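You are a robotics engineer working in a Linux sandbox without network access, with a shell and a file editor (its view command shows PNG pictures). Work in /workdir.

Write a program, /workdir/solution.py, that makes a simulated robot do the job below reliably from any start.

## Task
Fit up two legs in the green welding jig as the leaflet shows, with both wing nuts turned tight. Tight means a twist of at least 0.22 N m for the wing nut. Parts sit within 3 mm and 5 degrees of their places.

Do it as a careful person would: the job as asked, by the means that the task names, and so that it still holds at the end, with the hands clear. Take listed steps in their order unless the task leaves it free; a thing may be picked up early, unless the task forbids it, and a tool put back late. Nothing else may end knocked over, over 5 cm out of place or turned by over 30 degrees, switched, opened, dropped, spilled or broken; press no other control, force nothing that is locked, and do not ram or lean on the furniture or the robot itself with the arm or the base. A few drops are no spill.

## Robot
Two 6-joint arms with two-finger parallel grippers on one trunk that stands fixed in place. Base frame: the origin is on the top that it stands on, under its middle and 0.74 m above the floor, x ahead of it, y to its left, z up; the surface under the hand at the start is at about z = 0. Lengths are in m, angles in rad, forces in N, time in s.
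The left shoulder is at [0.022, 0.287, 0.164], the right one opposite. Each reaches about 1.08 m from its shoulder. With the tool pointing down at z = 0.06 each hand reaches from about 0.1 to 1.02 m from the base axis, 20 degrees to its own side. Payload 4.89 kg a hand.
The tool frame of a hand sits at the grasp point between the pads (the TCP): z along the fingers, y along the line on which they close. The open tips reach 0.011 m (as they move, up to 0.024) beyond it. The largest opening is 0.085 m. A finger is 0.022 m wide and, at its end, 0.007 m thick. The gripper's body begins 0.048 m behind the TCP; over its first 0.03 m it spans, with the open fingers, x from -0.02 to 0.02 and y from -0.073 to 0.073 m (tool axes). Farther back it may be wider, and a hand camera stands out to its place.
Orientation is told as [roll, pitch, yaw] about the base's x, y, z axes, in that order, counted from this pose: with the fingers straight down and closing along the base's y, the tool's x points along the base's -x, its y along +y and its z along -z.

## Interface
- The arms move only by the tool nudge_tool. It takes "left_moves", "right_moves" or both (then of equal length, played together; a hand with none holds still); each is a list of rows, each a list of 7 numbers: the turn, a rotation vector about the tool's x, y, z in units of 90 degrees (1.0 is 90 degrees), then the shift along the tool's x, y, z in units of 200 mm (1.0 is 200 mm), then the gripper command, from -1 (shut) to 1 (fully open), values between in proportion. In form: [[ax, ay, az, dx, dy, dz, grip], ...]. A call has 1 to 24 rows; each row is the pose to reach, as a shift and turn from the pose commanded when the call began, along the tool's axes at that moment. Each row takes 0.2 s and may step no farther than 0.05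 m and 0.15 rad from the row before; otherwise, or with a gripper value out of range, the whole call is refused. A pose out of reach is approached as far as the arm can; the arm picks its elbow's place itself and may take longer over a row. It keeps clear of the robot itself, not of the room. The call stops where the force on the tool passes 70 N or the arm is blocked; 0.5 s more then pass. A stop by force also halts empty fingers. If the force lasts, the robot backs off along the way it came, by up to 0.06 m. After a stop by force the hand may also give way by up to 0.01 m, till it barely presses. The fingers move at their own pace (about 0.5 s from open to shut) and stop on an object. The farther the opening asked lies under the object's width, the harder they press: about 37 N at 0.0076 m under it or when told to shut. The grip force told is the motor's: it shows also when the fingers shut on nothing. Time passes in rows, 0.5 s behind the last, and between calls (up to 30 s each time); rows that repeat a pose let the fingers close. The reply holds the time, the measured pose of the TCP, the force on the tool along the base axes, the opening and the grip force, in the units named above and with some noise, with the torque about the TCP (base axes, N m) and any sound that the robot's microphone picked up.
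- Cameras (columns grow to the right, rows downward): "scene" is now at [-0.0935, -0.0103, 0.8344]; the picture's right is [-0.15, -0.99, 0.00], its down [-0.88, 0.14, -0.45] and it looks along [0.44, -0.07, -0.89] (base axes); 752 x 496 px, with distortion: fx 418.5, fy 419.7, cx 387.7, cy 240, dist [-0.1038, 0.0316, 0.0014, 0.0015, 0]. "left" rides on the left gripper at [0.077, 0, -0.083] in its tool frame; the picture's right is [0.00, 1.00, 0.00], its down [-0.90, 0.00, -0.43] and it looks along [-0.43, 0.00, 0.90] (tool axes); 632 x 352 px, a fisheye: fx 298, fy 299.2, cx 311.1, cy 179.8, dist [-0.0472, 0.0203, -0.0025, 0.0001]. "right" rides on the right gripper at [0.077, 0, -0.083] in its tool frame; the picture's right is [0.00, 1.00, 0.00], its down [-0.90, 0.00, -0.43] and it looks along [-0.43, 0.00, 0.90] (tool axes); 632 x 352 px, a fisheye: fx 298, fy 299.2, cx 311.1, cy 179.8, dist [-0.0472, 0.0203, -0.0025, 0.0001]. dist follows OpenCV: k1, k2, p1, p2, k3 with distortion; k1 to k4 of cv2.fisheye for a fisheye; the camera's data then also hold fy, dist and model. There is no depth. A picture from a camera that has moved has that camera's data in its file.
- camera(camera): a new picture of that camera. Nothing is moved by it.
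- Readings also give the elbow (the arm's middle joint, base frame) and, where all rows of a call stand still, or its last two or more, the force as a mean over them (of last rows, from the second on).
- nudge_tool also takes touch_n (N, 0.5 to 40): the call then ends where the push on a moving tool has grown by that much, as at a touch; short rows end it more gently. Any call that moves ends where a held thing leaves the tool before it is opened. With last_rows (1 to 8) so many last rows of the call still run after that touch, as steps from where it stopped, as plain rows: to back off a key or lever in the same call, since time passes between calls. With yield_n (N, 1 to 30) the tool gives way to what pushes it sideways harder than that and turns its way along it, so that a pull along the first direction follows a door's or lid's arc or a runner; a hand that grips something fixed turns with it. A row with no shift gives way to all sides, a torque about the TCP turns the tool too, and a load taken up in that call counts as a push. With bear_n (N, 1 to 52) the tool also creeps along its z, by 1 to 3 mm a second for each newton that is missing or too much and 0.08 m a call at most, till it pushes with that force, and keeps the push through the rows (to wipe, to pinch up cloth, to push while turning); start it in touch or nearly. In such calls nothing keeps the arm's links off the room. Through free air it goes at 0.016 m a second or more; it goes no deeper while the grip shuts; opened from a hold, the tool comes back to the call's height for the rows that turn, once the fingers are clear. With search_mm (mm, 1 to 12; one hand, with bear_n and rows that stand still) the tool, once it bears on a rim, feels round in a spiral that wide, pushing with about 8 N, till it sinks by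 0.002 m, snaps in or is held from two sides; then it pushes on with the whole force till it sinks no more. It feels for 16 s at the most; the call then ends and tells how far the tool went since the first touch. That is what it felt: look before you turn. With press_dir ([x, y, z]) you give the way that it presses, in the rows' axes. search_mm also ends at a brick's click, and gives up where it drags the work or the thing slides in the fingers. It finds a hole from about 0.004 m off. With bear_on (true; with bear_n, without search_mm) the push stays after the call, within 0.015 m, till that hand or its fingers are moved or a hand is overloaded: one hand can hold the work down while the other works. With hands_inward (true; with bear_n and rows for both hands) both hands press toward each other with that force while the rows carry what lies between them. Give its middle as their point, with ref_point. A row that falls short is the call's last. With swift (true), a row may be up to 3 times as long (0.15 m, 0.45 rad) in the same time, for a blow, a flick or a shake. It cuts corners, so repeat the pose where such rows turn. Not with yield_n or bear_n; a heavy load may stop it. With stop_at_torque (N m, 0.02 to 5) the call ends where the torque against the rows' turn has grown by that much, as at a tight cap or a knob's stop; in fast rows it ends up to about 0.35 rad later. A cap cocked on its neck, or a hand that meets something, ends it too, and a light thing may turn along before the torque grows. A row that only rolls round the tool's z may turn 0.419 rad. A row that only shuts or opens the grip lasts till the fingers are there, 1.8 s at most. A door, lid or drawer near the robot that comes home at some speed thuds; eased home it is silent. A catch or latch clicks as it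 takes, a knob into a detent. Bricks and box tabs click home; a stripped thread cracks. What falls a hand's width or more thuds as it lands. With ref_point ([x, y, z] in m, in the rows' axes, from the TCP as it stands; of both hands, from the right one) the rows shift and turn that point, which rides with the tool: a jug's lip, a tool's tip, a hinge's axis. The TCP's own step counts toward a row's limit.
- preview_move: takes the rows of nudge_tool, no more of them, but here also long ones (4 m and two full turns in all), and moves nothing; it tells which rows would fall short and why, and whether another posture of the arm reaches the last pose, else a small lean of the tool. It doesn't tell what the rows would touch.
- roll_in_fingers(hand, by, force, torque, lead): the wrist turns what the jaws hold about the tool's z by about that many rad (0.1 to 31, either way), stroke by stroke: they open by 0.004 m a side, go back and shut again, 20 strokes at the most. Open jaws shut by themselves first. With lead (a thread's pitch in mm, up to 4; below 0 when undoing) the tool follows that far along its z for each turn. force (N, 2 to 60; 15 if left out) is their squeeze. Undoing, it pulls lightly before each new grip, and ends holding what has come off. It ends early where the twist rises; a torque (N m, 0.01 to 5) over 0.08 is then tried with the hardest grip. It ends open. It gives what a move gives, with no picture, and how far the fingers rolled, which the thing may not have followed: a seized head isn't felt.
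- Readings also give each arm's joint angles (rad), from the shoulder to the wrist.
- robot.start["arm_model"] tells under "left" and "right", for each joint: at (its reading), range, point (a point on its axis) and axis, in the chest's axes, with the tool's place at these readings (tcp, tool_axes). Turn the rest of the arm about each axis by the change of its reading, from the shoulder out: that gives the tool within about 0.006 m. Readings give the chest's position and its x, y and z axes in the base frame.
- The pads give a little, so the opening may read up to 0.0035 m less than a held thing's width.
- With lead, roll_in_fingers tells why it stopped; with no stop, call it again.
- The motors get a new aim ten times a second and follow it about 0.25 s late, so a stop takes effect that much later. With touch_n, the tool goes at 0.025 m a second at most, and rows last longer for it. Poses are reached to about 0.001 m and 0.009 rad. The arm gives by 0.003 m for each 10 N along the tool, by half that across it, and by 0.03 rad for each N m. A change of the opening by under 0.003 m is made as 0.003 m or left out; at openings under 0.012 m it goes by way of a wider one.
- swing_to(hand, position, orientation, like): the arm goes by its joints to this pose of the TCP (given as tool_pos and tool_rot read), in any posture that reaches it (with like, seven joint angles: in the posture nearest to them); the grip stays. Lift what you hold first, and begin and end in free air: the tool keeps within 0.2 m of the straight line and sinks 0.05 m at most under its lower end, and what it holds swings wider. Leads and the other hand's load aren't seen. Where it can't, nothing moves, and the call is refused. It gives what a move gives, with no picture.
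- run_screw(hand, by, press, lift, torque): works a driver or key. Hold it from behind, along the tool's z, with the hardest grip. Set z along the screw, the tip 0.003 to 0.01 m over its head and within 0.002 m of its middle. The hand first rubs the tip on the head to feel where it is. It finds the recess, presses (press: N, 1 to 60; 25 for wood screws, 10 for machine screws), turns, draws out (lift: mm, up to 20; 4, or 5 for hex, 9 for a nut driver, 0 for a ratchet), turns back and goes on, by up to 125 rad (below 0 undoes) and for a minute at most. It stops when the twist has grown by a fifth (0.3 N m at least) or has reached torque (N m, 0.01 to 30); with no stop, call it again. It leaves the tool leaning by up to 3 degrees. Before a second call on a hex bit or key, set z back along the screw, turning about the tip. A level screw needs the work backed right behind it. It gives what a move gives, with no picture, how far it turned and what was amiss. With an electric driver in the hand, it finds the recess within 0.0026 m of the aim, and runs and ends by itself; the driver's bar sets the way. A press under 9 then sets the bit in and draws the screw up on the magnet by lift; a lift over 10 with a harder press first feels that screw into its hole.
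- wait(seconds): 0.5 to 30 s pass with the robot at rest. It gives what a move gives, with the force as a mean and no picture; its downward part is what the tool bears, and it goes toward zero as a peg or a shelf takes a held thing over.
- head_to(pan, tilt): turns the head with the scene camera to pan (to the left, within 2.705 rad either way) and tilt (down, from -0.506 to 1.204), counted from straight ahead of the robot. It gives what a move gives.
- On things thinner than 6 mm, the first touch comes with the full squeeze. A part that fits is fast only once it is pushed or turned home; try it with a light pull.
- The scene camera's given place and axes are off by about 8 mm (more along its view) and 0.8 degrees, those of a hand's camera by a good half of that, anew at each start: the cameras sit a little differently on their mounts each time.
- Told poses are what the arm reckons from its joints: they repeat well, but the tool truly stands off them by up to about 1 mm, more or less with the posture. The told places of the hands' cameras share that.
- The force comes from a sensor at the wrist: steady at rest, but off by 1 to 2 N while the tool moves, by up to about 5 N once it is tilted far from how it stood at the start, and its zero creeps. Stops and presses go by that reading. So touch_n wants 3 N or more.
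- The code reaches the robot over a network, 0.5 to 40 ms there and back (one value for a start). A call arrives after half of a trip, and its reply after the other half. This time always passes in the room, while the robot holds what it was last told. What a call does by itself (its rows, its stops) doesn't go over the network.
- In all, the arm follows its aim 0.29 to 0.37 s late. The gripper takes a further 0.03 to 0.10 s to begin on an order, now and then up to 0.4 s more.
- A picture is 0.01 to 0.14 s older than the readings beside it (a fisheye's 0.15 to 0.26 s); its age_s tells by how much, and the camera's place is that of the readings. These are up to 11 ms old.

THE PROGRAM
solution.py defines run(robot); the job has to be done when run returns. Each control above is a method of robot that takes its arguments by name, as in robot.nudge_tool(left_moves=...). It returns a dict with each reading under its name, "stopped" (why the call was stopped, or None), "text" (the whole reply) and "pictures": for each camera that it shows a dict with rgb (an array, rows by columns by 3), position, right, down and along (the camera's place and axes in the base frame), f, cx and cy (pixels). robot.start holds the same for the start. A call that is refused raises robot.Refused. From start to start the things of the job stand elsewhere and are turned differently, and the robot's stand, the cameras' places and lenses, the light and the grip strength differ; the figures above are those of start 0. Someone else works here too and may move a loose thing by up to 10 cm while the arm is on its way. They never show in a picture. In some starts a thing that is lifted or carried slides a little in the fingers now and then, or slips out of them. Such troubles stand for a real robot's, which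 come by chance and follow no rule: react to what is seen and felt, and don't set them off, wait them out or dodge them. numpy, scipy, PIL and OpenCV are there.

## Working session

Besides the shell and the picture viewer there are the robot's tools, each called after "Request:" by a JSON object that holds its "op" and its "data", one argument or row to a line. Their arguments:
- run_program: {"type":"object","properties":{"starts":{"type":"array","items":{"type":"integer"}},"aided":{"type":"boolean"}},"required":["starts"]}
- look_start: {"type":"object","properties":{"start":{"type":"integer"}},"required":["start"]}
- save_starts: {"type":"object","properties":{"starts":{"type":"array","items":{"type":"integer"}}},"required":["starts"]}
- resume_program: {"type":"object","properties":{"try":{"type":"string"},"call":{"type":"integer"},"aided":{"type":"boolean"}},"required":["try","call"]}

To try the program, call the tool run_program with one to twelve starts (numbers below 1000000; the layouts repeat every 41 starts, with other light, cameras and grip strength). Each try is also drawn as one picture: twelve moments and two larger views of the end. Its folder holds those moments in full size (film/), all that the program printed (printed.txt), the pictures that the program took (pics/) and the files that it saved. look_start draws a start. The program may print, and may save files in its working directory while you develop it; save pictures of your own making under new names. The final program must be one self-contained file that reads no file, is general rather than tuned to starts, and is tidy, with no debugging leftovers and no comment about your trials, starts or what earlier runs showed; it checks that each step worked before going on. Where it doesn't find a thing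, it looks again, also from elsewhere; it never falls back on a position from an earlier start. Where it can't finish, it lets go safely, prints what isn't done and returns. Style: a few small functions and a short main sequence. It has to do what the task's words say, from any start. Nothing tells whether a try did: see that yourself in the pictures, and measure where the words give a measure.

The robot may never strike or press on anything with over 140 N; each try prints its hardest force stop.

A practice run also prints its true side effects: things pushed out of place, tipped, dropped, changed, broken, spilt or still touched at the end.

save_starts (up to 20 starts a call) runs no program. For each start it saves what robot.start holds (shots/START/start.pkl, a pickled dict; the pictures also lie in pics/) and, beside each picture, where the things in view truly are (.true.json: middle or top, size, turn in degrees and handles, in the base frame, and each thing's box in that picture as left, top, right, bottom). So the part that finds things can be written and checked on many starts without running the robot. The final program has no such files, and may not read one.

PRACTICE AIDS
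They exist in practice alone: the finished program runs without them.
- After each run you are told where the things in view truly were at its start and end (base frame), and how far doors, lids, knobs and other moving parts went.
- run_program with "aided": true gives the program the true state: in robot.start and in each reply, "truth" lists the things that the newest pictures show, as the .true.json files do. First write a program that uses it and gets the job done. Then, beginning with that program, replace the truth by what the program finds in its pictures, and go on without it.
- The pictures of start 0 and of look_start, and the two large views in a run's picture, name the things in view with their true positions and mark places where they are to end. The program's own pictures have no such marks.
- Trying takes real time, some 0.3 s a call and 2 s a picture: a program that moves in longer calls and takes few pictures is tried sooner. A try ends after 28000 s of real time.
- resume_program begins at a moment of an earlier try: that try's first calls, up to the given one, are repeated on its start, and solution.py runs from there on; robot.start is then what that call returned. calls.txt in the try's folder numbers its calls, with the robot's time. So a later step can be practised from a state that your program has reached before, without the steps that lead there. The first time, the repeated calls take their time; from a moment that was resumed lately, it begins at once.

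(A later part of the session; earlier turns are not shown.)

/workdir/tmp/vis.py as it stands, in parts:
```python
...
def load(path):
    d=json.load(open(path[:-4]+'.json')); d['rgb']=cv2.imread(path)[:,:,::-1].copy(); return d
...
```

Request:
{"op": "run_program", "data": {
  "starts": [30,31,33,34,35,48],
  "aided": true
}}

```text
start 30: the program ran to its end; ended at 1366 s after 649 calls; force stops 0; side effects: none; picture: runs/033_start30/film.png
truly, at the start (base frame, m): fixing plate middle [0.456, 0.264, 0.02], turned -122.0 degrees; short bar middle [0.134, 0.284, 0.008], turned -69.0 degrees; short bar middle [0.233, 0.271, 0.008], turned -82.0 degrees; long bar middle [0.338, -0.342, 0.065], turned -117.0 degrees; clamp bridge middle [0.494, -0.255, 0.01], turned 109.0 degrees; fixing plate middle [0.408, 0.188, 0.02], turned -122.0 degrees; short bar middle [0.224, 0.229, 0.008], turned -82.0 degrees; short bar middle [0.14, 0.075, 0.008], turned -94.0 degrees; long bar middle [0.311, -0.396, 0.065], turned -117.0 degrees; clamp bridge middle [0.293, -0.237, 0.01], turned -26.0 degrees; wing nut middle [0.139, -0.086, 0.009], turned -107.0 degrees; wing nut middle [0.48, -0.442, 0.009], turned -174.0 degrees; leaflet middle [0.656, -0.105, 0.133], turned -91.0 degrees; plate stand middle [0.432, 0.226, 0.012], turned -122.0 degrees; post block middle [0.325, -0.369, 0.014], turned -117.0 degrees
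truly, at the end (base frame, m): fixing plate middle [0.344, -0.127, 0.026], turned -90.0 degrees; short bar middle [0.38, -0.14, 0.032], turned 0.0 degrees; short bar middle [0.331, -0.09, 0.032], turned 90.0 degrees; long bar middle [0.38, -0.09, 0.084], turned -90.0 degrees; clamp bridge middle [0.343, 0.026, 0.038], turned 45.0 degrees; fixing plate middle [0.343, 0.026, 0.026], turned -90.0 degrees; short bar middle [0.38, 0.039, 0.032], turned 0.0 degrees; short bar middle [0.33, -0.01, 0.032], turned -90.0 degrees; long bar middle [0.38, -0.01, 0.084], turned 90.0 degrees; clamp bridge middle [0.342, -0.128, 0.038], turned 135.0 degrees; wing nut middle [0.343, -0.127, 0.06], turned -112.0 degrees; wing nut middle [0.343, 0.027, 0.06], turned 149.0 degrees; post block middle [0.325, -0.369, 0.014], turned -117.0 degrees; plate stand middle [0.432, 0.226, 0.012], turned -122.0 degrees
fitted 12 t 1366.3 calls 649 MB 410 cpu 121

start 31: the program ran to its end; ended at 1566 s after 734 calls; force stops 0; side effects: none; picture: runs/033_start31/film.png
truly, at the start (base frame, m): fixing plate middle [0.376, 0.393, 0.02], turned -97.0 degrees; short bar middle [0.194, 0.406, 0.008], turned -116.0 degrees; short bar middle [0.219, 0.347, 0.008], turned -78.0 degrees; long bar middle [0.485, -0.164, 0.065], turned -83.0 degrees; clamp bridge middle [0.1, -0.173, 0.01], turned 78.0 degrees; fixing plate middle [0.365, 0.304, 0.02], turned -97.0 degrees; short bar middle [0.165, 0.214, 0.008], turned -100.0 degrees; short bar middle [0.243, 0.286, 0.008], turned -99.0 degrees; long bar middle [0.493, -0.224, 0.065], turned -83.0 degrees; clamp bridge middle [0.385, -0.296, 0.01], turned 74.0 degrees; wing nut middle [0.411, -0.117, 0.009], turned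 -161.0 degrees; wing nut middle [0.581, -0.218, 0.009], turned 115.0 degrees; post block middle [0.489, -0.194, 0.014], turned -83.0 degrees; leaflet middle [0.552, 0.166, 0.133], turned -85.0 degrees; plate stand middle [0.371, 0.349, 0.012], turned -97.0 degrees
truly, at the end (base frame, m): fixing plate middle [0.343, 0.128, 0.026], turned -89.0 degrees; short bar middle [0.331, 0.01, 0.032], turned -90.0 degrees; short bar middle [0.38, -0.04, 0.032], turned -63.0 degrees; long bar middle [0.38, 0.009, 0.084], turned 180.0 degrees; clamp bridge middle [0.343, -0.028, 0.038], turned 135.0 degrees; fixing plate middle [0.343, -0.027, 0.026], turned -90.0 degrees; short bar middle [0.33, 0.09, 0.032], turned -90.0 degrees; short bar middle [0.38, 0.139, 0.032], turned 0.0 degrees; long bar middle [0.38, 0.09, 0.084], turned -90.0 degrees; clamp bridge middle [0.342, 0.127, 0.038], turned 45.0 degrees; wing nut middle [0.343, -0.027, 0.06], turned -49.0 degrees; wing nut middle [0.343, 0.127, 0.06], turned -84.0 degrees; plate stand middle [0.365, 0.296, 0.012], turned -97.0 degrees; leaflet middle [0.552, 0.166, 0.133], turned -85.0 degrees
fitted 12 t 1566.4 calls 734 MB 412 cpu 158

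start 33: the program ran to its end; ended at 1422 s after 692 calls; force stops 0; side effects: none; picture: runs/033_start33/film.png
truly, at the start (base frame, m): fixing plate middle [0.397, 0.271, 0.02], turned -103.0 degrees; short bar middle [0.22, 0.345, 0.008], turned -103.0 degrees; short bar middle [0.221, 0.258, 0.008], turned -93.0 degrees; long bar middle [0.466, -0.202, 0.065], turned -111.0 degrees; clamp bridge middle [0.172, -0.158, 0.01], turned 171.0 degrees; fixing plate middle [0.378, 0.183, 0.02], turned -103.0 degrees; short bar middle [0.165, 0.077, 0.008], turned -67.0 degrees; short bar middle [0.222, 0.167, 0.008], turned -120.0 degrees; long bar middle [0.445, -0.258, 0.065], turned -111.0 degrees; clamp bridge middle [0.111, -0.296, 0.01], turned -43.0 degrees; wing nut middle [0.194, -0.412, 0.009], turned -52.0 degrees; wing nut middle [0.547, -0.342, 0.009], turned -44.0 degrees; leaflet middle [0.623, -0.028, 0.133], turned -91.0 degrees; post block middle [0.456, -0.23, 0.014], turned -111.0 degrees; plate stand middle [0.387, 0.227, 0.012], turned -103.0 degrees
truly, at the end (base frame, m): fixing plate middle [0.343, 0.027, 0.026], turned -90.0 degrees; short bar middle [0.38, -0.14, 0.032], turned -180.0 degrees; short bar middle [0.331, -0.09, 0.032], turned 54.0 degrees; long bar middle [0.38, -0.09, 0.084], turned 90.0 degrees; clamp bridge middle [0.343, 0.026, 0.038], turned -135.0 degrees; fixing plate middle [0.342, -0.127, 0.026], turned -89.0 degrees; short bar middle [0.38, 0.039, 0.032], turned 0.0 degrees; short bar middle [0.33, -0.01, 0.032], turned 90.0 degrees; long bar middle [0.38, -0.01, 0.084], turned -90.0 degrees; clamp bridge middle [0.342, -0.128, 0.038], turned -45.0 degrees; wing nut middle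 [0.343, -0.127, 0.06], turned 96.0 degrees; wing nut middle [0.343, 0.027, 0.06], turned 91.0 degrees; post block middle [0.455, -0.23, 0.014], turned -111.0 degrees; plate stand middle [0.387, 0.227, 0.012], turned -103.0 degrees
fitted 12 t 1421.7 calls 692 MB 410 cpu 97

start 34: the program ran to its end; ended at 1496 s after 700 calls; force stops 0; side effects: none; picture: runs/033_start34/film.png
truly, at the start (base frame, m): fixing plate middle [0.379, 0.239, 0.02], turned -78.0 degrees; short bar middle [0.28, 0.327, 0.008], turned -90.0 degrees; short bar middle [0.052, 0.212, 0.008], turned -102.0 degrees; long bar middle [0.26, -0.275, 0.065], turned -107.0 degrees; clamp bridge middle [0.058, -0.148, 0.01], turned -105.0 degrees; fixing plate middle [0.397, 0.15, 0.02], turned -78.0 degrees; short bar middle [0.032, 0.11, 0.008], turned -126.0 degrees; short bar middle [0.245, 0.187, 0.008], turned -57.0 degrees; long bar middle [0.243, -0.332, 0.065], turned -107.0 degrees; clamp bridge middle [0.256, -0.446, 0.01], turned 159.0 degrees; wing nut middle [0.396, -0.303, 0.009], turned 25.0 degrees; wing nut middle [0.389, -0.159, 0.009], turned -63.0 degrees; leaflet middle [0.566, -0.01, 0.133], turned -90.0 degrees; plate stand middle [0.388, 0.195, 0.012], turned -78.0 degrees; post block middle [0.252, -0.304, 0.014], turned -107.0 degrees
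truly, at the end (base frame, m): fixing plate middle [0.243, 0.028, 0.026], turned -179.0 degrees; short bar middle [0.28, 0.039, 0.032], turned 0.0 degrees; short bar middle [0.28, -0.14, 0.032], turned 0.0 degrees; long bar middle [0.28, -0.01, 0.084], turned 0.0 degrees; clamp bridge middle [0.243, -0.128, 0.038], turned -45.0 degrees; fixing plate middle [0.243, -0.127, 0.026], turned 180.0 degrees; short bar middle [0.231, -0.09, 0.032], turned -90.0 degrees; short bar middle [0.23, -0.01, 0.032], turned 90.0 degrees; long bar middle [0.28, -0.09, 0.084], turned 0.0 degrees; clamp bridge middle [0.243, 0.026, 0.038], turned 45.0 degrees; wing nut middle [0.243, 0.027, 0.06], turned 139.0 degrees; wing nut middle [0.243, -0.127, 0.06], turned 153.0 degrees; post block middle [0.251, -0.304, 0.014], turned -107.0 degrees
fitted 12 t 1495.8 calls 700 MB 412 cpu 125

start 35: the program ran to its end; ended at 1146 s after 546 calls; force stops 0; side effects: none; picture: runs/033_start35/film.png
truly, at the start (base frame, m): fixing plate middle [0.456, 0.258, 0.02], turned -78.0 degrees; short bar middle [0.288, 0.348, 0.008], turned -114.0 degrees; short bar middle [0.205, 0.264, 0.008], turned -107.0 degrees; long bar middle [0.352, -0.329, 0.065], turned -95.0 degrees; clamp bridge middle [0.478, -0.018, 0.01], turned -76.0 degrees; fixing plate middle [0.475, 0.17, 0.02], turned -78.0 degrees; short bar middle [0.17, 0.097, 0.008], turned -118.0 degrees; short bar middle [0.235, 0.178, 0.008], turned -118.0 degrees; long bar middle [0.346, -0.389, 0.065], turned -95.0 degrees; clamp bridge middle [0.098, -0.117, 0.01], turned -105.0 degrees; wing nut middle [0.48, -0.135, 0.009], turned 60.0 degrees; wing nut middle [0.342, -0.227, 0.009], turned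 -64.0 degrees; plate stand middle [0.466, 0.214, 0.012], turned -78.0 degrees; leaflet middle [0.643, -0.017, 0.133], turned -92.0 degrees; post block middle [0.349, -0.359, 0.014], turned -95.0 degrees
truly, at the end (base frame, m): fixing plate middle [0.343, 0.028, 0.026], turned 1.0 degrees; short bar middle [0.331, -0.09, 0.032], turned -90.0 degrees; short bar middle [0.38, -0.139, 0.032], turned 180.0 degrees; long bar middle [0.38, -0.09, 0.084], turned 90.0 degrees; clamp bridge middle [0.342, -0.128, 0.038], turned -45.0 degrees; fixing plate middle [0.343, -0.128, 0.026], turned -90.0 degrees; short bar middle [0.38, 0.039, 0.032], turned 0.0 degrees; short bar middle [0.331, -0.01, 0.032], turned 90.0 degrees; long bar middle [0.38, -0.01, 0.084], turned -90.0 degrees; clamp bridge middle [0.343, 0.027, 0.038], turned -135.0 degrees; wing nut middle [0.343, 0.027, 0.06], turned 93.0 degrees; wing nut middle [0.343, -0.127, 0.06], turned -174.0 degrees; post block middle [0.35, -0.359, 0.014], turned -95.0 degrees; plate stand middle [0.466, 0.214, 0.012], turned -78.0 degrees
fitted 12 t 1145.5 calls 546 MB 412 cpu 84

start 48: the program ran to its end; ended at 1576 s after 743 calls; force stops 0; side effects: none; picture: runs/033_start48/film.png
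truly, at the start (base frame, m): fixing plate middle [0.366, 0.266, 0.02], turned -57.0 degrees; short bar middle [0.192, 0.404, 0.008], turned -94.0 degrees; short bar middle [0.141, 0.326, 0.008], turned -81.0 degrees; long bar middle [0.366, -0.264, 0.065], turned -101.0 degrees; clamp bridge middle [0.226, -0.206, 0.01], turned 158.0 degrees; fixing plate middle [0.414, 0.19, 0.02], turned -57.0 degrees; short bar middle [0.11, 0.233, 0.008], turned -104.0 degrees; short bar middle [0.234, 0.239, 0.008], turned -95.0 degrees; long bar middle [0.355, -0.323, 0.065], turned -101.0 degrees; clamp bridge middle [0.165, 0.021, 0.01], turned -19.0 degrees; wing nut middle [0.078, -0.165, 0.009], turned -11.0 degrees; wing nut middle [0.169, -0.386, 0.009], turned 178.0 degrees; leaflet middle [0.592, -0.045, 0.133], turned -90.0 degrees; plate stand middle [0.39, 0.228, 0.012], turned -57.0 degrees; post block middle [0.36, -0.294, 0.014], turned -101.0 degrees
truly, at the end (base frame, m): fixing plate middle [0.293, 0.077, 0.026], turned 0.0 degrees; short bar middle [0.33, 0.09, 0.032], turned -180.0 degrees; short bar middle [0.33, -0.089, 0.032], turned 0.0 degrees; long bar middle [0.33, -0.04, 0.084], turned 90.0 degrees; clamp bridge middle [0.292, -0.077, 0.038], turned 135.0 degrees; fixing plate middle [0.293, -0.077, 0.026], turned 0.0 degrees; short bar middle [0.281, -0.04, 0.032], turned -90.0 degrees; short bar middle [0.281, 0.04, 0.032], turned -90.0 degrees; long bar middle [0.33, 0.04, 0.084], turned 0.0 degrees; clamp bridge middle [0.293, 0.077, 0.038], turned 45.0 degrees; wing nut middle [0.293, 0.077, 0.06], turned 133.0 degrees; wing nut middle [0.293, -0.077, 0.06], turned 116.0 degrees; post block middle [0.361, -0.294, 0.014], turned -101.0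 degrees; plate stand middle [0.39, 0.228, 0.012], turned -57.0 degrees
fitted 12 t 1575.6 calls 743 MB 412 cpu 121
```

```bash
cd /workdir/tmp; python3 sum.py 33; grep -h TRUTH ../runs/033_start31/dev.txt | sed -n 3,6p;  grep -h TRUTH ../runs/033_start33/dev.txt | sed -n 3,6p
```

```text
== 033_start30
   #176 short bar stopped in row 6 (left hand): the held thing left the tool; the commanded pose is  | short bar left 1 0.56 [ 0.2322  0.27   -0.    ] [0.38 0.44 0
   #250 short bar the fingers met something on the way down | short bar left 3 0.99 [ 0.1333  0.2832 -0.    ] [0.38 0.44 0
   #257 MEASURE short bar 0.21 0.03 [-10.3   9.3  -0.    0.    0.1 626.8]
   #257 short bar it is not where it was | short bar left 3 1.23 [0.1335 0.2833 0.    ] [0.38 0.44 0.  
   #369 wing nut it slipped from the fingers | wing nut right 1 1.36 [ 0.4805 -0.4548  0.0084] [ 0.48   -0.
   off 0.9 1.5 0.6 0.4 0.7 0.6 1.0 0.3 1.5(13,0.45) 1.6(13,0.49) 1.5 1.5
== 033_start31
   #243 short bar stopped in row 24 (left hand): the held thing left the tool; the commanded pose is | short bar left 1 1.01 [ 0.2193  0.3469 -0.    ] [0.5  0.48 0
   #272 SOUND gap 0.0 28.2 heard: thud stopped in row 7 (left hand): the held thing left the tool; the commanded pose is now the measured one
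   #272 short bar stopped in row 7 (left hand): the held thing left the tool; the commanded pose is  | short bar left 0 0.21 [ 0.4827  0.4781 -0.    ] None [-0. -0
   #427 wing nut it slipped from the fingers | wing nut right 1 1.57 [ 0.4144 -0.1291  0.0084] [ 0.38   -0.
   off 1.2 0.5 1.1 0.4 0.0 0.8 1.1 0.8 1.2(13,0.44) 1.3(13,0.43) 1.3 0.7
== 033_start33
   #157 short bar it slipped from the fingers | short bar left 0 0.6 [0.22   0.2577 0.    ] [0.38 0.44 0.  ]
   #186 short bar stopped in row 6 (left hand): the held thing left the tool; the commanded pose is  | short bar left 0 0.54 [ 0.2201  0.265  -0.    ] [0.38 0.44 0
   #230 short bar it slipped from the fingers | short bar left 0 0.19 [0.38 0.44 0.  ] None [-0.  0. -1.]
   #359 clamp bridge the fingers did not close on it | clamp bridge right 3 1.26 [ 0.1098 -0.2975  0.    ] [ 0.4  -
   off 0.9 0.6 0.1 0.7 0.9 1.0 0.5 0.8 1.4(13,0.53) 1.5(13,0.6) 1.5 1.5
== 033_start34
   #90 fixing plate stopped in row 10 (left hand): the held thing left the tool; the commanded pose | fixing plate left 1 0.53 [0.3975 0.1498 0.018 ] None [ 0.  0
   #474 MEASURE wing nut 0.63 0.67 [ -0.   -0.3   1.  -27.4  -3.4 523.3]
   #614 MEASURE long bar 0.74 0.64 [-0.8 -0.1  0.6 -2.5  4.6 85.8]
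   off 0.6 1.6 0.9 0.2 0.4 0.4 1.7 1.0 2.0(13,0.43) 1.5(12,0.44) 2.0 2.0 1.7
== 033_start35
   off 0.8 1.5 0.4 0.5 1.1 0.1 1.2 2.7 1.2(13,0.46) 1.4(13,0.4) 1.2 1.3
== 033_start48
   #219 short bar it slipped from the fingers | short bar left 0 0.15 [0.38 0.46 0.  ] None [-0. -0. -1.]
   #271 short bar it did not come to rest on the table | short bar left 1 1.8 [ 0.1423  0.3274 -0.    ] [0.38 0.46 0.
   #389 wing nut it slipped from the fingers | wing nut right 1 1.5 [ 0.0823 -0.1535  0.0084] [ 0.36   -0.4
   #431 MEASURE wing nut 0.77 0.6 [ -0.    2.2   0.8  72.6   0.6 -18.9]
   #674 long bar it did not go home | long bar right 0 0.13 [ 0.356  -0.3231  0.005 ] None [ 0. -0
   off 1.7 1.9 1.5 1.4 1.5 1.7 1.6 2.3 1.2(13,0.57) 1.3(13,0.41) 1.2 1.3
TRUTH placed [-1.1  0.   0. ] -90.0 90 [0.024, 0.04]
TRUTH placed [-0.3 -0.2  0. ] 0.0 90 [0.024, 0.04]
TRUTH placed [-0.  0.  0.] -90.0 90 [0.024, 0.04]
TRUTH placed [0.7 0.3 0. ] -90.0 90 [0.024, 0.04]
TRUTH placed [-0.1  0.1  0. ] 90.0 90 [0.024, 0.04]
TRUTH placed [ 0.7 -0.1  0. ] 0.0 90 [0.024, 0.04]
TRUTH placed [0.9 0.1 0. ] 0.0 90 [0.024, 0.04]
TRUTH placed [ 0.7 -0.7  0. ] -180.0 90 [0.024, 0.04]
```

```bash
cd /workdir/tmp; grep -E '^(TRUTH|LOWER|BEAR|FEEL|MEASURE)' ../runs/033_start35/dev.txt | grep -B5 TRUTH | grep -A5 -B0 'MEASURE clamp' | tail -14 | cut -c1-150; echo; grep -n -E '^(TRUTH|LOWER|BEAR|FEEL|MEASURE|TROUBLE|SET|MOVE)' ../runs/033_start48/dev.txt | tail -22 | cut -c1-170;  echo; grep -B8 -m1 'did not come to rest' ../runs/033_start48/dev.txt | cut -c1-260
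```

```text
LOWER [-0.2 -0.5  0.3 -2.   1.  -0.4] [-0.5 -0.4  4.3]
BEAR [-0.3 -0.5  0.3 -2.   3.  -0.4] [-0.7 -0.4  6.2]
MEASURE clamp bridge 0.87 1.0 [ 0.  -0.2  0.8 12.8 -4.9  2.4]
TRUTH placed [-1.  -0.6  0.3] -135.0 0 [0.028, 0.048]
MEASURE clamp bridge 0.86 0.98 [-0.1 -0.7  0.   0.  -0.   6.2]
LOWER [ -0.4   0.4 -15.7   7.   -2.    1.4] [-0.1  0.1 -2.3]
BEAR [-0.5  0.3 -5.6  7.  -2.   1.4] [-0.1  0.4 -1.7]
FEEL [-0.9  2.2  0.3  9.   2.   1.4] [ 0.6  0.9 -2. ] ): it sank and bears again, or is held from two sides; the com
MEASURE clamp bridge 0.85 0.98 [-0.1  1.7  0.  18.3 -6.8  0.5]
TRUTH placed [-2.2 -1.6  0.3] -45.0 0 [0.028, 0.048]
--
MEASURE wing nut 0.93 0.94 [  0.   -1.7  -1.8 -40.6   4.7 178.8]
MEASURE wing nut 0.89 0.94 [ 1.3  0.8  0.   0.   0.  25.4]
LOWER [ 0.8  0.7 -1.4 -5.  -1.   3. ] [ 0.5  0.2 -2.3]

930:LOWER [ -0.1  -0.1 -27.3  -0.   -4.   -1.4] [-0.1 -0.1 -1.7]
932:BEAR [ -0.2  -0.3 -27.3   0.   -2.   -1.4] [-1.2 -0.7  5.1]
934:FEEL [  2.3   1.6 -25.3   9.   -3.9  19.6] [2.3 2.3 4.1] 
938:LOWER [  0.4  -0.  -25.4  -2.    1.   -7.4] [ 0.1  0.5 -2.2]
940:BEAR [ -0.1   0.1 -25.1  -2.    5.   -6.4] [-1.2 -0.2  6.8]
942:FEEL [ -4.5   8.8 -23.4   7.    8.    2.5] [ 2.  -1.1  5.7] 
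946:LOWER [ -0.1   0.4 -23.5   0.    2.   -7.4] [ 0.7  1.  -2. ]
948:BEAR [ -0.1   0.3 -23.5   0.    2.   -6.4] [-0.5  1.1  5. ]
950:TROUBLE long bar it did not go home
954:SET [ -0.2   0.2 -23.4  -3.    3.   -3.6]
993:MOVE long bar right 0 0.13 [ 0.3555 -0.3229  0.005 ] None [-0.  0. -1.]
1000:MEASURE long bar 0.96 1.0 [ 0.1  0.2 -0.  -0.   0.   5.1]
1008:LOWER [-0.3  0.3 -1.2  2.   4.   0.8] [-0.9 -0.9  4.9]
1010:BEAR [-0.3  0.4 -1.2  2.   4.   0.8] [-1.1 -1.   4.8]
1019:MEASURE long bar 0.89 0.89 [-0.3  0.1  0.6 -4.2  2.1  7.2]
1020:TRUTH placed [-1.1  0.5  0. ] 0.0 0 [0.024, 0.144]
1021:MOVE long bar right 0 0.1 [ 0.3666 -0.2646  0.005 ] None [-0.  0. -1.]
1028:MEASURE long bar 0.96 1.0 [  0.3   0.   -0.    0.    0.  -10.4]
1037:LOWER [ 0.1 -0.2 -0.2  5.  -1.   1. ] [-2.  0.  3.]
1039:BEAR [ 0.2 -0.4 -0.2  4.  -3.   1. ] [-1.3 -0.1  4.6]
1048:MEASURE long bar 0.91 0.71 [ 1.1  0.1  0.4 -2.1 -4.3 45.8]
1049:TRUTH placed [-1.2  0.5  0. ] 90.0 0 [0.024, 0.144]

MEASURE short bar 0.91 1.0 [ 0.2 -0.2  0.  -0.  -0.   0.4]
#266 t540.7 nudge l 2  [0.1783, 0.3331, 0.0544] [0.005, 0.957, 0.166] F [1.7, 1.5, 1.8] T [-0.07, -0.17, 0.1] gap 0.0283 0.1
#267 t542.9 nudge l 8 {'touch_n': 6} [0.1783, 0.3333, 0.0238] [0.005, 0.957, 0.173] F [1.0, 1.6, 1.1] T [-0.09, -0.16, 0.12] gap 0.0283 0.1
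#268 t544.1 nudge l 2  [0.1783, 0.3333, 0.0238] [0.005, 0.958, 0.173] F [0.5, 1.4, 1.1] T [-0.08, -0.23, 0.1] gap 0.016 34.6
#269 t546.0 nudge l 6  [0.2106, 0.3387, 0.0772] [0.006, 0.957, 0.175] F [1.2, 1.4, -0.2] T [-0.06, -0.2, 0.07] gap 0.016 34.6
#270 t549.6 nudge l 15  [0.3803, 0.5286, 0.0763] [-0.002, 0.955, 1.567] F [1.1, -1.5, -1.1] T [0.16, 0.03, -0.17] gap 0.016 34.7
#271 t550.6 nudge l 2  [0.3805, 0.496, 0.0532] [0.0, 0.965, 1.566] F [0.5, -2.1, 0.0] T [0.11, -0.02, -0.09] gap 0.0 25.2 stopped in row 2 (left hand): the held thing left the tool; the commanded pose is now the measured one
SET [ 24.2  -0.5 -16.7  -3.9   7.    2.7]
TROUBLE short bar it did not come to rest on the table
```

```bash
cd /workdir/tmp; cat > mv.py <<'E'
import pickle,glob,sys,numpy as np
for f in sorted(glob.glob('../runs/0[2-9]*_start*/log.pkl')):
    try: S=pickle.load(open(f,'rb'))[0]
    except Exception as e: continue
    last={}
    for s in S:
        for t in s['truth'] or []:
            if t['name'] in('plate stand','post block','leaflet'):
                c=np.array(t['centre']); p=last.get(t['name'])
                if p and np.linalg.norm(c-p[0])>.004: print(f.split('/')[2],t['name'],p[1],s['n'],p[0],c,s['arm'],s['tool'][:3,3].round(2))
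                last[t['name']]=(c,s['n'])
E
python3 mv.py
```

```text
020_start8 post block 543 557 [ 0.489 -0.231  0.014] [ 0.481 -0.23   0.014] right [ 0.38 -0.08  0.25]
021_start2 leaflet 692 706 [0.622 0.089 0.133] [0.675 0.099 0.133] right [ 0.45 -0.02  0.21]
021_start6 leaflet 769 786 [0.652 0.098 0.133] [0.681 0.096 0.133] right [0.47 0.23 0.21]
022_start13 leaflet 935 950 [0.552 0.069 0.133] [0.567 0.067 0.133] right [0.4  0.06 0.24]
022_start13 leaflet 1032 1047 [0.567 0.067 0.133] [0.576 0.067 0.133] left [0.36 0.02 0.24]
023_start24 leaflet 240 270 [0.548 0.056 0.133] [ 0.564 -0.014  0.133] left [ 0.33 -0.09  0.15]
033_start31 plate stand 267 277 [0.371 0.349 0.012] [0.365 0.296 0.012] left [0.47 0.51 0.19]
```

Request:
{"op": "run_program", "data": {
  "starts": [36,38,39,40,14,15],
  "aided": true
}}

```text
start 36: the program ran to its end; ended at 1317 s after 637 calls; force stops 0; side effects: none; picture: runs/034_start36/film.png
truly, at the start (base frame, m): fixing plate middle [0.416, 0.242, 0.02], turned -91.0 degrees; short bar middle [0.17, 0.256, 0.008], turned -129.0 degrees; short bar middle [0.299, 0.264, 0.008], turned -62.0 degrees; long bar middle [0.46, -0.233, 0.065], turned -97.0 degrees; clamp bridge middle [0.129, -0.155, 0.01], turned 115.0 degrees; fixing plate middle [0.414, 0.152, 0.02], turned -91.0 degrees; short bar middle [0.266, 0.198, 0.008], turned -84.0 degrees; short bar middle [0.281, 0.147, 0.008], turned -78.0 degrees; long bar middle [0.453, -0.293, 0.065], turned -97.0 degrees; clamp bridge middle [0.426, -0.423, 0.01], turned 4.0 degrees; wing nut middle [0.359, -0.224, 0.009], turned 36.0 degrees; wing nut middle [0.312, -0.33, 0.009], turned 141.0 degrees; leaflet middle [0.604, 0.038, 0.133],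 turned -85.0 degrees; post block middle [0.456, -0.263, 0.014], turned -97.0 degrees; plate stand middle [0.415, 0.197, 0.012], turned -91.0 degrees
truly, at the end (base frame, m): fixing plate middle [0.343, 0.027, 0.026], turned -90.0 degrees; short bar middle [0.38, -0.139, 0.032], turned 0.0 degrees; short bar middle [0.331, -0.011, 0.032], turned 90.0 degrees; long bar middle [0.38, -0.09, 0.084], turned -90.0 degrees; clamp bridge middle [0.343, -0.128, 0.038], turned -43.0 degrees; fixing plate middle [0.343, -0.128, 0.026], turned 90.0 degrees; short bar middle [0.38, 0.039, 0.032], turned 0.0 degrees; short bar middle [0.331, -0.091, 0.032], turned -90.0 degrees; long bar middle [0.38, -0.01, 0.084], turned 90.0 degrees; clamp bridge middle [0.343, 0.027, 0.038], turned -135.0 degrees; wing nut middle [0.343, -0.127, 0.06], turned 97.0 degrees; wing nut middle [0.343, 0.027, 0.06], turned 97.0 degrees; post block middle [0.454, -0.259, 0.014], turned -100.0 degrees
fitted 12 t 1317.5 calls 637 MB 412 cpu 79

start 38: the program ran to its end; ended at 1404 s after 628 calls; force stops 0; side effects: none; picture: runs/034_start38/film.png
truly, at the start (base frame, m): fixing plate middle [0.494, 0.377, 0.02], turned -105.0 degrees; short bar middle [0.366, 0.446, 0.008], turned -111.0 degrees; short bar middle [0.311, 0.38, 0.008], turned -87.0 degrees; long bar middle [0.425, -0.174, 0.065], turned -126.0 degrees; clamp bridge middle [0.188, -0.029, 0.01], turned 121.0 degrees; fixing plate middle [0.47, 0.29, 0.02], turned -105.0 degrees; short bar middle [0.294, 0.343, 0.008], turned -86.0 degrees; short bar middle [0.249, 0.262, 0.008], turned -123.0 degrees; long bar middle [0.389, -0.223, 0.065], turned -126.0 degrees; clamp bridge middle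 [0.176, -0.316, 0.01], turned -55.0 degrees; wing nut middle [0.371, -0.315, 0.009], turned -49.0 degrees; wing nut middle [0.476, -0.031, 0.009], turned -124.0 degrees; leaflet middle [0.625, -0.024, 0.133], turned -88.0 degrees; plate stand middle [0.482, 0.333, 0.012], turned -105.0 degrees; post block middle [0.407, -0.198, 0.014], turned -126.0 degrees
truly, at the end (base frame, m): fixing plate middle [0.343, -0.028, 0.026], turned -90.0 degrees; short bar middle [0.331, 0.09, 0.032], turned 90.0 degrees; short bar middle [0.331, 0.01, 0.032], turned 90.0 degrees; long bar middle [0.38, 0.01, 0.084], turned -90.0 degrees; clamp bridge middle [0.344, 0.127, 0.038], turned 45.0 degrees; fixing plate middle [0.344, 0.127, 0.026], turned 90.0 degrees; short bar middle [0.38, -0.039, 0.032], turned -1.0 degrees; short bar middle [0.38, 0.139, 0.032], turned 180.0 degrees; long bar middle [0.38, 0.09, 0.084], turned -90.0 degrees; clamp bridge middle [0.343, -0.026, 0.038], turned -45.0 degrees; wing nut middle [0.343, 0.127, 0.06], turned 93.0 degrees; wing nut middle [0.343, -0.027, 0.06], turned 151.0 degrees; plate stand middle [0.482, 0.333, 0.012], turned -105.0 degrees; post block middle [0.407, -0.198, 0.014], turned -127.0 degrees
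fitted 12 t 1404.0 calls 628 MB 412 cpu 119

start 39: the program ran to its end; ended at 1344 s after 621 calls; force stops 0; side effects: none; picture: runs/034_start39/film.png
truly, at the start (base frame, m): fixing plate middle [0.355, 0.426, 0.02], turned -92.0 degrees; short bar middle [0.163, 0.353, 0.008], turned -103.0 degrees; short bar middle [0.169, 0.264, 0.008], turned -109.0 degrees; long bar middle [0.376, -0.216, 0.065], turned -69.0 degrees; clamp bridge middle [0.151, 0.004, 0.01], turned -176.0 degrees; fixing plate middle [0.352, 0.336, 0.02], turned -92.0 degrees; short bar middle [0.176, 0.183, 0.008], turned -107.0 degrees; short bar middle [0.343, 0.246, 0.008], turned -86.0 degrees; long bar middle [0.398, -0.272, 0.065], turned -69.0 degrees; clamp bridge middle [0.107, -0.236, 0.01], turned 27.0 degrees; wing nut middle [0.148, -0.153, 0.009], turned 131.0 degrees; wing nut middle [0.213, -0.208, 0.009], turned 49.0 degrees; leaflet middle [0.592, 0.155, 0.133], turned -104.0 degrees; post block middle [0.387, -0.244, 0.014], turned -69.0 degrees; plate stand middle [0.354, 0.381, 0.012], turned -92.0 degrees
truly, at the end (base frame, m): fixing plate middle [0.344, 0.127, 0.026], turned 90.0 degrees; short bar middle [0.379, -0.04, 0.032], turned 1.0 degrees; short bar middle [0.331, 0.009, 0.032], turned -90.0 degrees; long bar middle [0.38, 0.01, 0.084], turned -180.0 degrees; clamp bridge middle [0.343, 0.127, 0.038], turned -137.0 degrees; fixing plate middle [0.343, -0.027, 0.026], turned 90.0 degrees; short bar middle [0.38, 0.139, 0.032], turned -180.0 degrees; short bar middle [0.331, 0.09, 0.032], turned -90.0 degrees; long bar middle [0.38, 0.09, 0.084], turned -90.0 degrees; clamp bridge middle [0.343, -0.026, 0.038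], turned 135.0 degrees; wing nut middle [0.343, -0.027, 0.06], turned 13.0 degrees; wing nut middle [0.343, 0.127, 0.06], turned -81.0 degrees; plate stand middle [0.354, 0.381, 0.012], turned -92.0 degrees; post block middle [0.387, -0.244, 0.014], turned -69.0 degrees
fitted 12 t 1343.6 calls 621 MB 412 cpu 89

start 40: the program ran to its end; ended at 1336 s after 637 calls; force stops 0; side effects: none; picture: runs/034_start40/film.png
truly, at the start (base frame, m): fixing plate middle [0.473, 0.293, 0.02], turned -100.0 degrees; short bar middle [0.16, 0.237, 0.008], turned -112.0 degrees; short bar middle [0.286, 0.33, 0.008], turned -81.0 degrees; long bar middle [0.46, -0.228, 0.065], turned -87.0 degrees; clamp bridge middle [0.422, -0.397, 0.01], turned -102.0 degrees; fixing plate middle [0.457, 0.204, 0.02], turned -100.0 degrees; short bar middle [0.362, 0.262, 0.008], turned -95.0 degrees; short bar middle [0.153, 0.076, 0.008], turned -104.0 degrees; long bar middle [0.463, -0.288, 0.065], turned -87.0 degrees; clamp bridge middle [0.345, -0.274, 0.01], turned -72.0 degrees; wing nut middle [0.249, -0.268, 0.009], turned 101.0 degrees; wing nut middle [0.131, -0.211, 0.009], turned -152.0 degrees; post block middle [0.461, -0.258, 0.014], turned -87.0 degrees; leaflet middle [0.645, 0.03, 0.133], turned -90.0 degrees; plate stand middle [0.465, 0.248, 0.012], turned -100.0 degrees
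truly, at the end (base frame, m): fixing plate middle [0.343, 0.077, 0.026], turned -90.0 degrees; short bar middle [0.38, -0.09, 0.032], turned 0.0 degrees; short bar middle [0.33, -0.04, 0.032], turned 90.0 degrees; long bar middle [0.38, -0.04, 0.084], turned -180.0 degrees; clamp bridge middle [0.342, -0.076, 0.038], turned 135.0 degrees; fixing plate middle [0.343, -0.078, 0.026], turned -91.0 degrees; short bar middle [0.331, 0.04, 0.032], turned -90.0 degrees; short bar middle [0.38, 0.089, 0.032], turned 0.0 degrees; long bar middle [0.38, 0.04, 0.084], turned 90.0 degrees; clamp bridge middle [0.342, 0.077, 0.038], turned -135.0 degrees; wing nut middle [0.343, 0.077, 0.06], turned -173.0 degrees; wing nut middle [0.343, -0.077, 0.06], turned 122.0 degrees; post block middle [0.461, -0.257, 0.014], turned -87.0 degrees; plate stand middle [0.465, 0.248, 0.012], turned -100.0 degrees
fitted 12 t 1336.4 calls 637 MB 412 cpu 86

start 14: the program ran to its end; ended at 1529 s after 718 calls; force stops 0; side effects: none; picture: runs/034_start14/film.png
truly, at the start (base frame, m): fixing plate middle [0.339, 0.245, 0.02], turned -89.0 degrees; short bar middle [0.179, 0.268, 0.008], turned -67.0 degrees; short bar middle [0.132, 0.191, 0.008], turned -90.0 degrees; long bar middle [0.34, -0.324, 0.065], turned -84.0 degrees; clamp bridge middle [0.345, -0.545, 0.01], turned -52.0 degrees; fixing plate middle [0.341, 0.155, 0.02], turned -89.0 degrees; short bar middle [0.111, 0.139, 0.008], turned -112.0 degrees; short bar middle [0.244, 0.121, 0.008], turned -91.0 degrees; long bar middle [0.347, -0.383, 0.065], turned -84.0 degrees; clamp bridge middle [0.443, -0.146, 0.01], turned 102.0 degrees; wing nut middle [0.187, -0.507, 0.009], turned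 -73.0 degrees; wing nut middle [0.568, -0.356, 0.009], turned 166.0 degrees; leaflet middle [0.588, -0.05, 0.133], turned -87.0 degrees; post block middle [0.343, -0.353, 0.014], turned -84.0 degrees; plate stand middle [0.34, 0.2, 0.012], turned -89.0 degrees
truly, at the end (base frame, m): fixing plate middle [0.292, -0.023, 0.026], turned -1.0 degrees; short bar middle [0.33, -0.011, 0.032], turned -31.0 degrees; short bar middle [0.329, -0.189, 0.032], turned -180.0 degrees; long bar middle [0.33, -0.14, 0.084], turned 0.0 degrees; clamp bridge middle [0.293, -0.024, 0.038], turned 45.0 degrees; fixing plate middle [0.292, -0.177, 0.026], turned 91.0 degrees; short bar middle [0.28, -0.141, 0.032], turned -118.0 degrees; short bar middle [0.28, -0.06, 0.032], turned -90.0 degrees; long bar middle [0.33, -0.06, 0.084], turned -90.0 degrees; clamp bridge middle [0.293, -0.177, 0.038], turned 135.0 degrees; wing nut middle [0.293, -0.177, 0.06], turned 63.0 degrees; wing nut middle [0.293, -0.023, 0.06], turned -142.0 degrees; post block middle [0.343, -0.353, 0.014], turned -84.0 degrees
fitted 12 t 1528.7 calls 718 MB 412 cpu 110

start 15: the program ran to its end; ended at 1555 s after 736 calls; force stops 0; side effects: none; picture: runs/034_start15/film.png
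truly, at the start (base frame, m): fixing plate middle [0.468, 0.28, 0.02], turned -72.0 degrees; short bar middle [0.345, 0.358, 0.008], turned -54.0 degrees; short bar middle [0.223, 0.26, 0.008], turned -114.0 degrees; long bar middle [0.469, -0.306, 0.065], turned -107.0 degrees; clamp bridge middle [0.216, -0.399, 0.01], turned 54.0 degrees; fixing plate middle [0.496, 0.194, 0.02], turned -72.0 degrees; short bar middle [0.156, 0.098, 0.008], turned -117.0 degrees; short bar middle [0.24, 0.187, 0.008], turned -57.0 degrees; long bar middle [0.452, -0.363, 0.065], turned -107.0 degrees; clamp bridge middle [0.17, -0.014, 0.01], turned 116.0 degrees; wing nut middle [0.364, -0.275, 0.009], turned 153.0 degrees; wing nut middle [0.49, -0.229, 0.009], turned -8.0 degrees; plate stand middle [0.482, 0.237, 0.012], turned -72.0 degrees; leaflet middle [0.654, -0.025, 0.133], turned -92.0 degrees; post block middle [0.46, -0.335, 0.014], turned -107.0 degrees
truly, at the end (base frame, m): fixing plate middle [0.343, -0.127, 0.026], turned -90.0 degrees; short bar middle [0.38, 0.039, 0.032], turned 0.0 degrees; short bar middle [0.38, -0.14, 0.032], turned 180.0 degrees; long bar middle [0.38, -0.09, 0.084], turned 90.0 degrees; clamp bridge middle [0.342, -0.127, 0.038], turned -45.0 degrees; fixing plate middle [0.343, 0.027, 0.026], turned 180.0 degrees; short bar middle [0.33, -0.091, 0.032], turned 90.0 degrees; short bar middle [0.33, -0.01, 0.032], turned 90.0 degrees; long bar middle [0.38, -0.01, 0.084], turned -90.0 degrees; clamp bridge middle [0.342, 0.027, 0.038], turned -135.0 degrees; wing nut middle [0.343, 0.027, 0.06], turned -115.0 degrees; wing nut middle [0.343, -0.127, 0.06], turned 78.0 degrees; post block middle [0.46, -0.335, 0.014], turned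 -107.0 degrees; plate stand middle [0.482, 0.237, 0.012], turned -72.0 degrees
fitted 12 t 1554.7 calls 736 MB 410 cpu 123
```

```bash
cd /workdir/tmp; python3 sum.py 34 | cut -c1-150; python3 mv.py | grep 034_
```

```text
== 034_start14
   #143 short bar it slipped from the fingers | short bar left 0 0.23 [ 0.1123  0.1387 -0.    ] None [ 0.  0
   #172 short bar it slipped from the fingers | short bar left 1 0.83 [ 0.18    0.2675 -0.    ] [0.36 0.4  0
   #243 short bar it is not where it was | short bar left 3 2.77 [ 0.1326  0.1914 -0.    ] [0.36 0.4  0
   #270 short bar stopped in row 19 (left hand): the held thing left the tool; the commanded pose is | short bar left 3 0.95 [ 0.1233  0.1737 -0.    ]
   #533 wing nut stopped in row 8 (right hand): the held thing left the tool; the commanded pose is  | wing nut right 1 2.29 [ 0.1994 -0.5047  0.0084]
   off 0.8 0.9 1.3 0.6 1.4 1.4 0.8 0.7 0.7(13,0.43) 0.7(13,0.5) 0.6 0.6
== 034_start15
   #82 fixing plate it did not go home | fixing plate left 1 0.47 [0.4679 0.279  0.018 ] None [ 0.  0
   #116 MEASURE fixing plate 0.34 0.38 [ 0.2  2.   0.  -0.   0.  11.8]
   #116 fixing plate it is not where it was | fixing plate left 1 0.58 [0.4685 0.2795 0.018 ] None [ 0.  0
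   #143 fixing plate stopped in row 15 (left hand): the held thing left the tool; the commanded pose | fixing plate left 1 1.23 [0.4702 0.2759 0.0214]
   #272 short bar it slipped from the fingers | short bar left 0 0.48 [ 0.223   0.2594 -0.    ] [0.38 0.44 0
   #304 short bar stopped in row 15 (left hand): the held thing left the tool; the commanded pose is | short bar left 0 0.48 [ 0.2222  0.2597 -0.    ]
   #354 clamp bridge it slipped from the fingers | clamp bridge left 0 0.42 [ 0.1701 -0.0149 -0.    ] None [ 0.
   off 0.7 0.6 1.0 0.3 0.6 0.4 1.3 1.5 1.8(13,0.45) 1.9(13,0.44) 1.8 1.9
== 034_start36
   #163 short bar the fingers did not close on it | short bar left 0 0.24 [0.2807 0.147  0.0001] None [ 0. -0. -
   #595 long bar it slipped from the fingers | long bar right 0 0.13 [ 0.4595 -0.2331  0.005 ] None [ 0. -0
   off 0.9 0.8 0.5 0.6 0.5 0.8 0.6 0.9 0.6(13,0.5) 0.4(13,0.56) 0.4 0.2
== 034_start38
   #442 SOUND gap 0.0 23.4 heard: thud stopped in row 7 (right hand): the held thing left the tool; the commanded pose is now the measured one
   #442 wing nut stopped in row 7 (right hand): the held thing left the tool; the commanded pose is  | wing nut right 1 1.44 [ 0.4855 -0.0368  0.0084]
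   off 1.3 1.7 0.3 0.3 0.4 0.7 1.1 0.3 1.0(13,0.46) 1.0(13,0.66) 0.9 0.9
== 034_start39
   #222 short bar it did not come to rest on the table | short bar left 2 1.1 [0.1633 0.3524 0.    ] [0.56 0.44 0.  ]
   #308 MEASURE clamp bridge 0.67 0.47 [  2.1  -4.7   0.    0.    0.  -55.4]
   off 1.4 1.7 0.7 1.2 1.0 0.6 0.5 0.3 1.0(13,0.53) 1.0(13,0.56) 1.0 1.0
== 034_start40
   #113 SOUND gap 0.0 23.8 heard: thud stopped in row 9 (left hand): the held thing left the tool; the commanded pose is now the measured one
   #113 short bar stopped in row 9 (left hand): the held thing left the tool; the commanded pose is  | short bar left 0 0.13 [ 0.3619  0.2618 -0.    ]
   #255 short bar stopped in row 3 (left hand): the held thing left the tool; the commanded pose is  | short bar left 0 0.21 [0.38 0.46 0.  ] None [ 0
   #463 MEASURE wing nut 0.58 0.73 [  0.3   0.8   1.5   2.1  -8.2 526.9]
   off 0.8 0.7 0.4 0.7 1.4 0.8 1.7 1.4 1.3(13,0.45) 1.3(13,0.56) 1.2 1.2
034_start36 post block 591 600 [ 0.456 -0.263  0.014] [ 0.454 -0.259  0.014] right [ 0.48 -0.28  0.24]
034_start39 leaflet 132 145 [0.592 0.155 0.133] [0.633 0.14  0.133] left [0.61 0.35 0.13]
```

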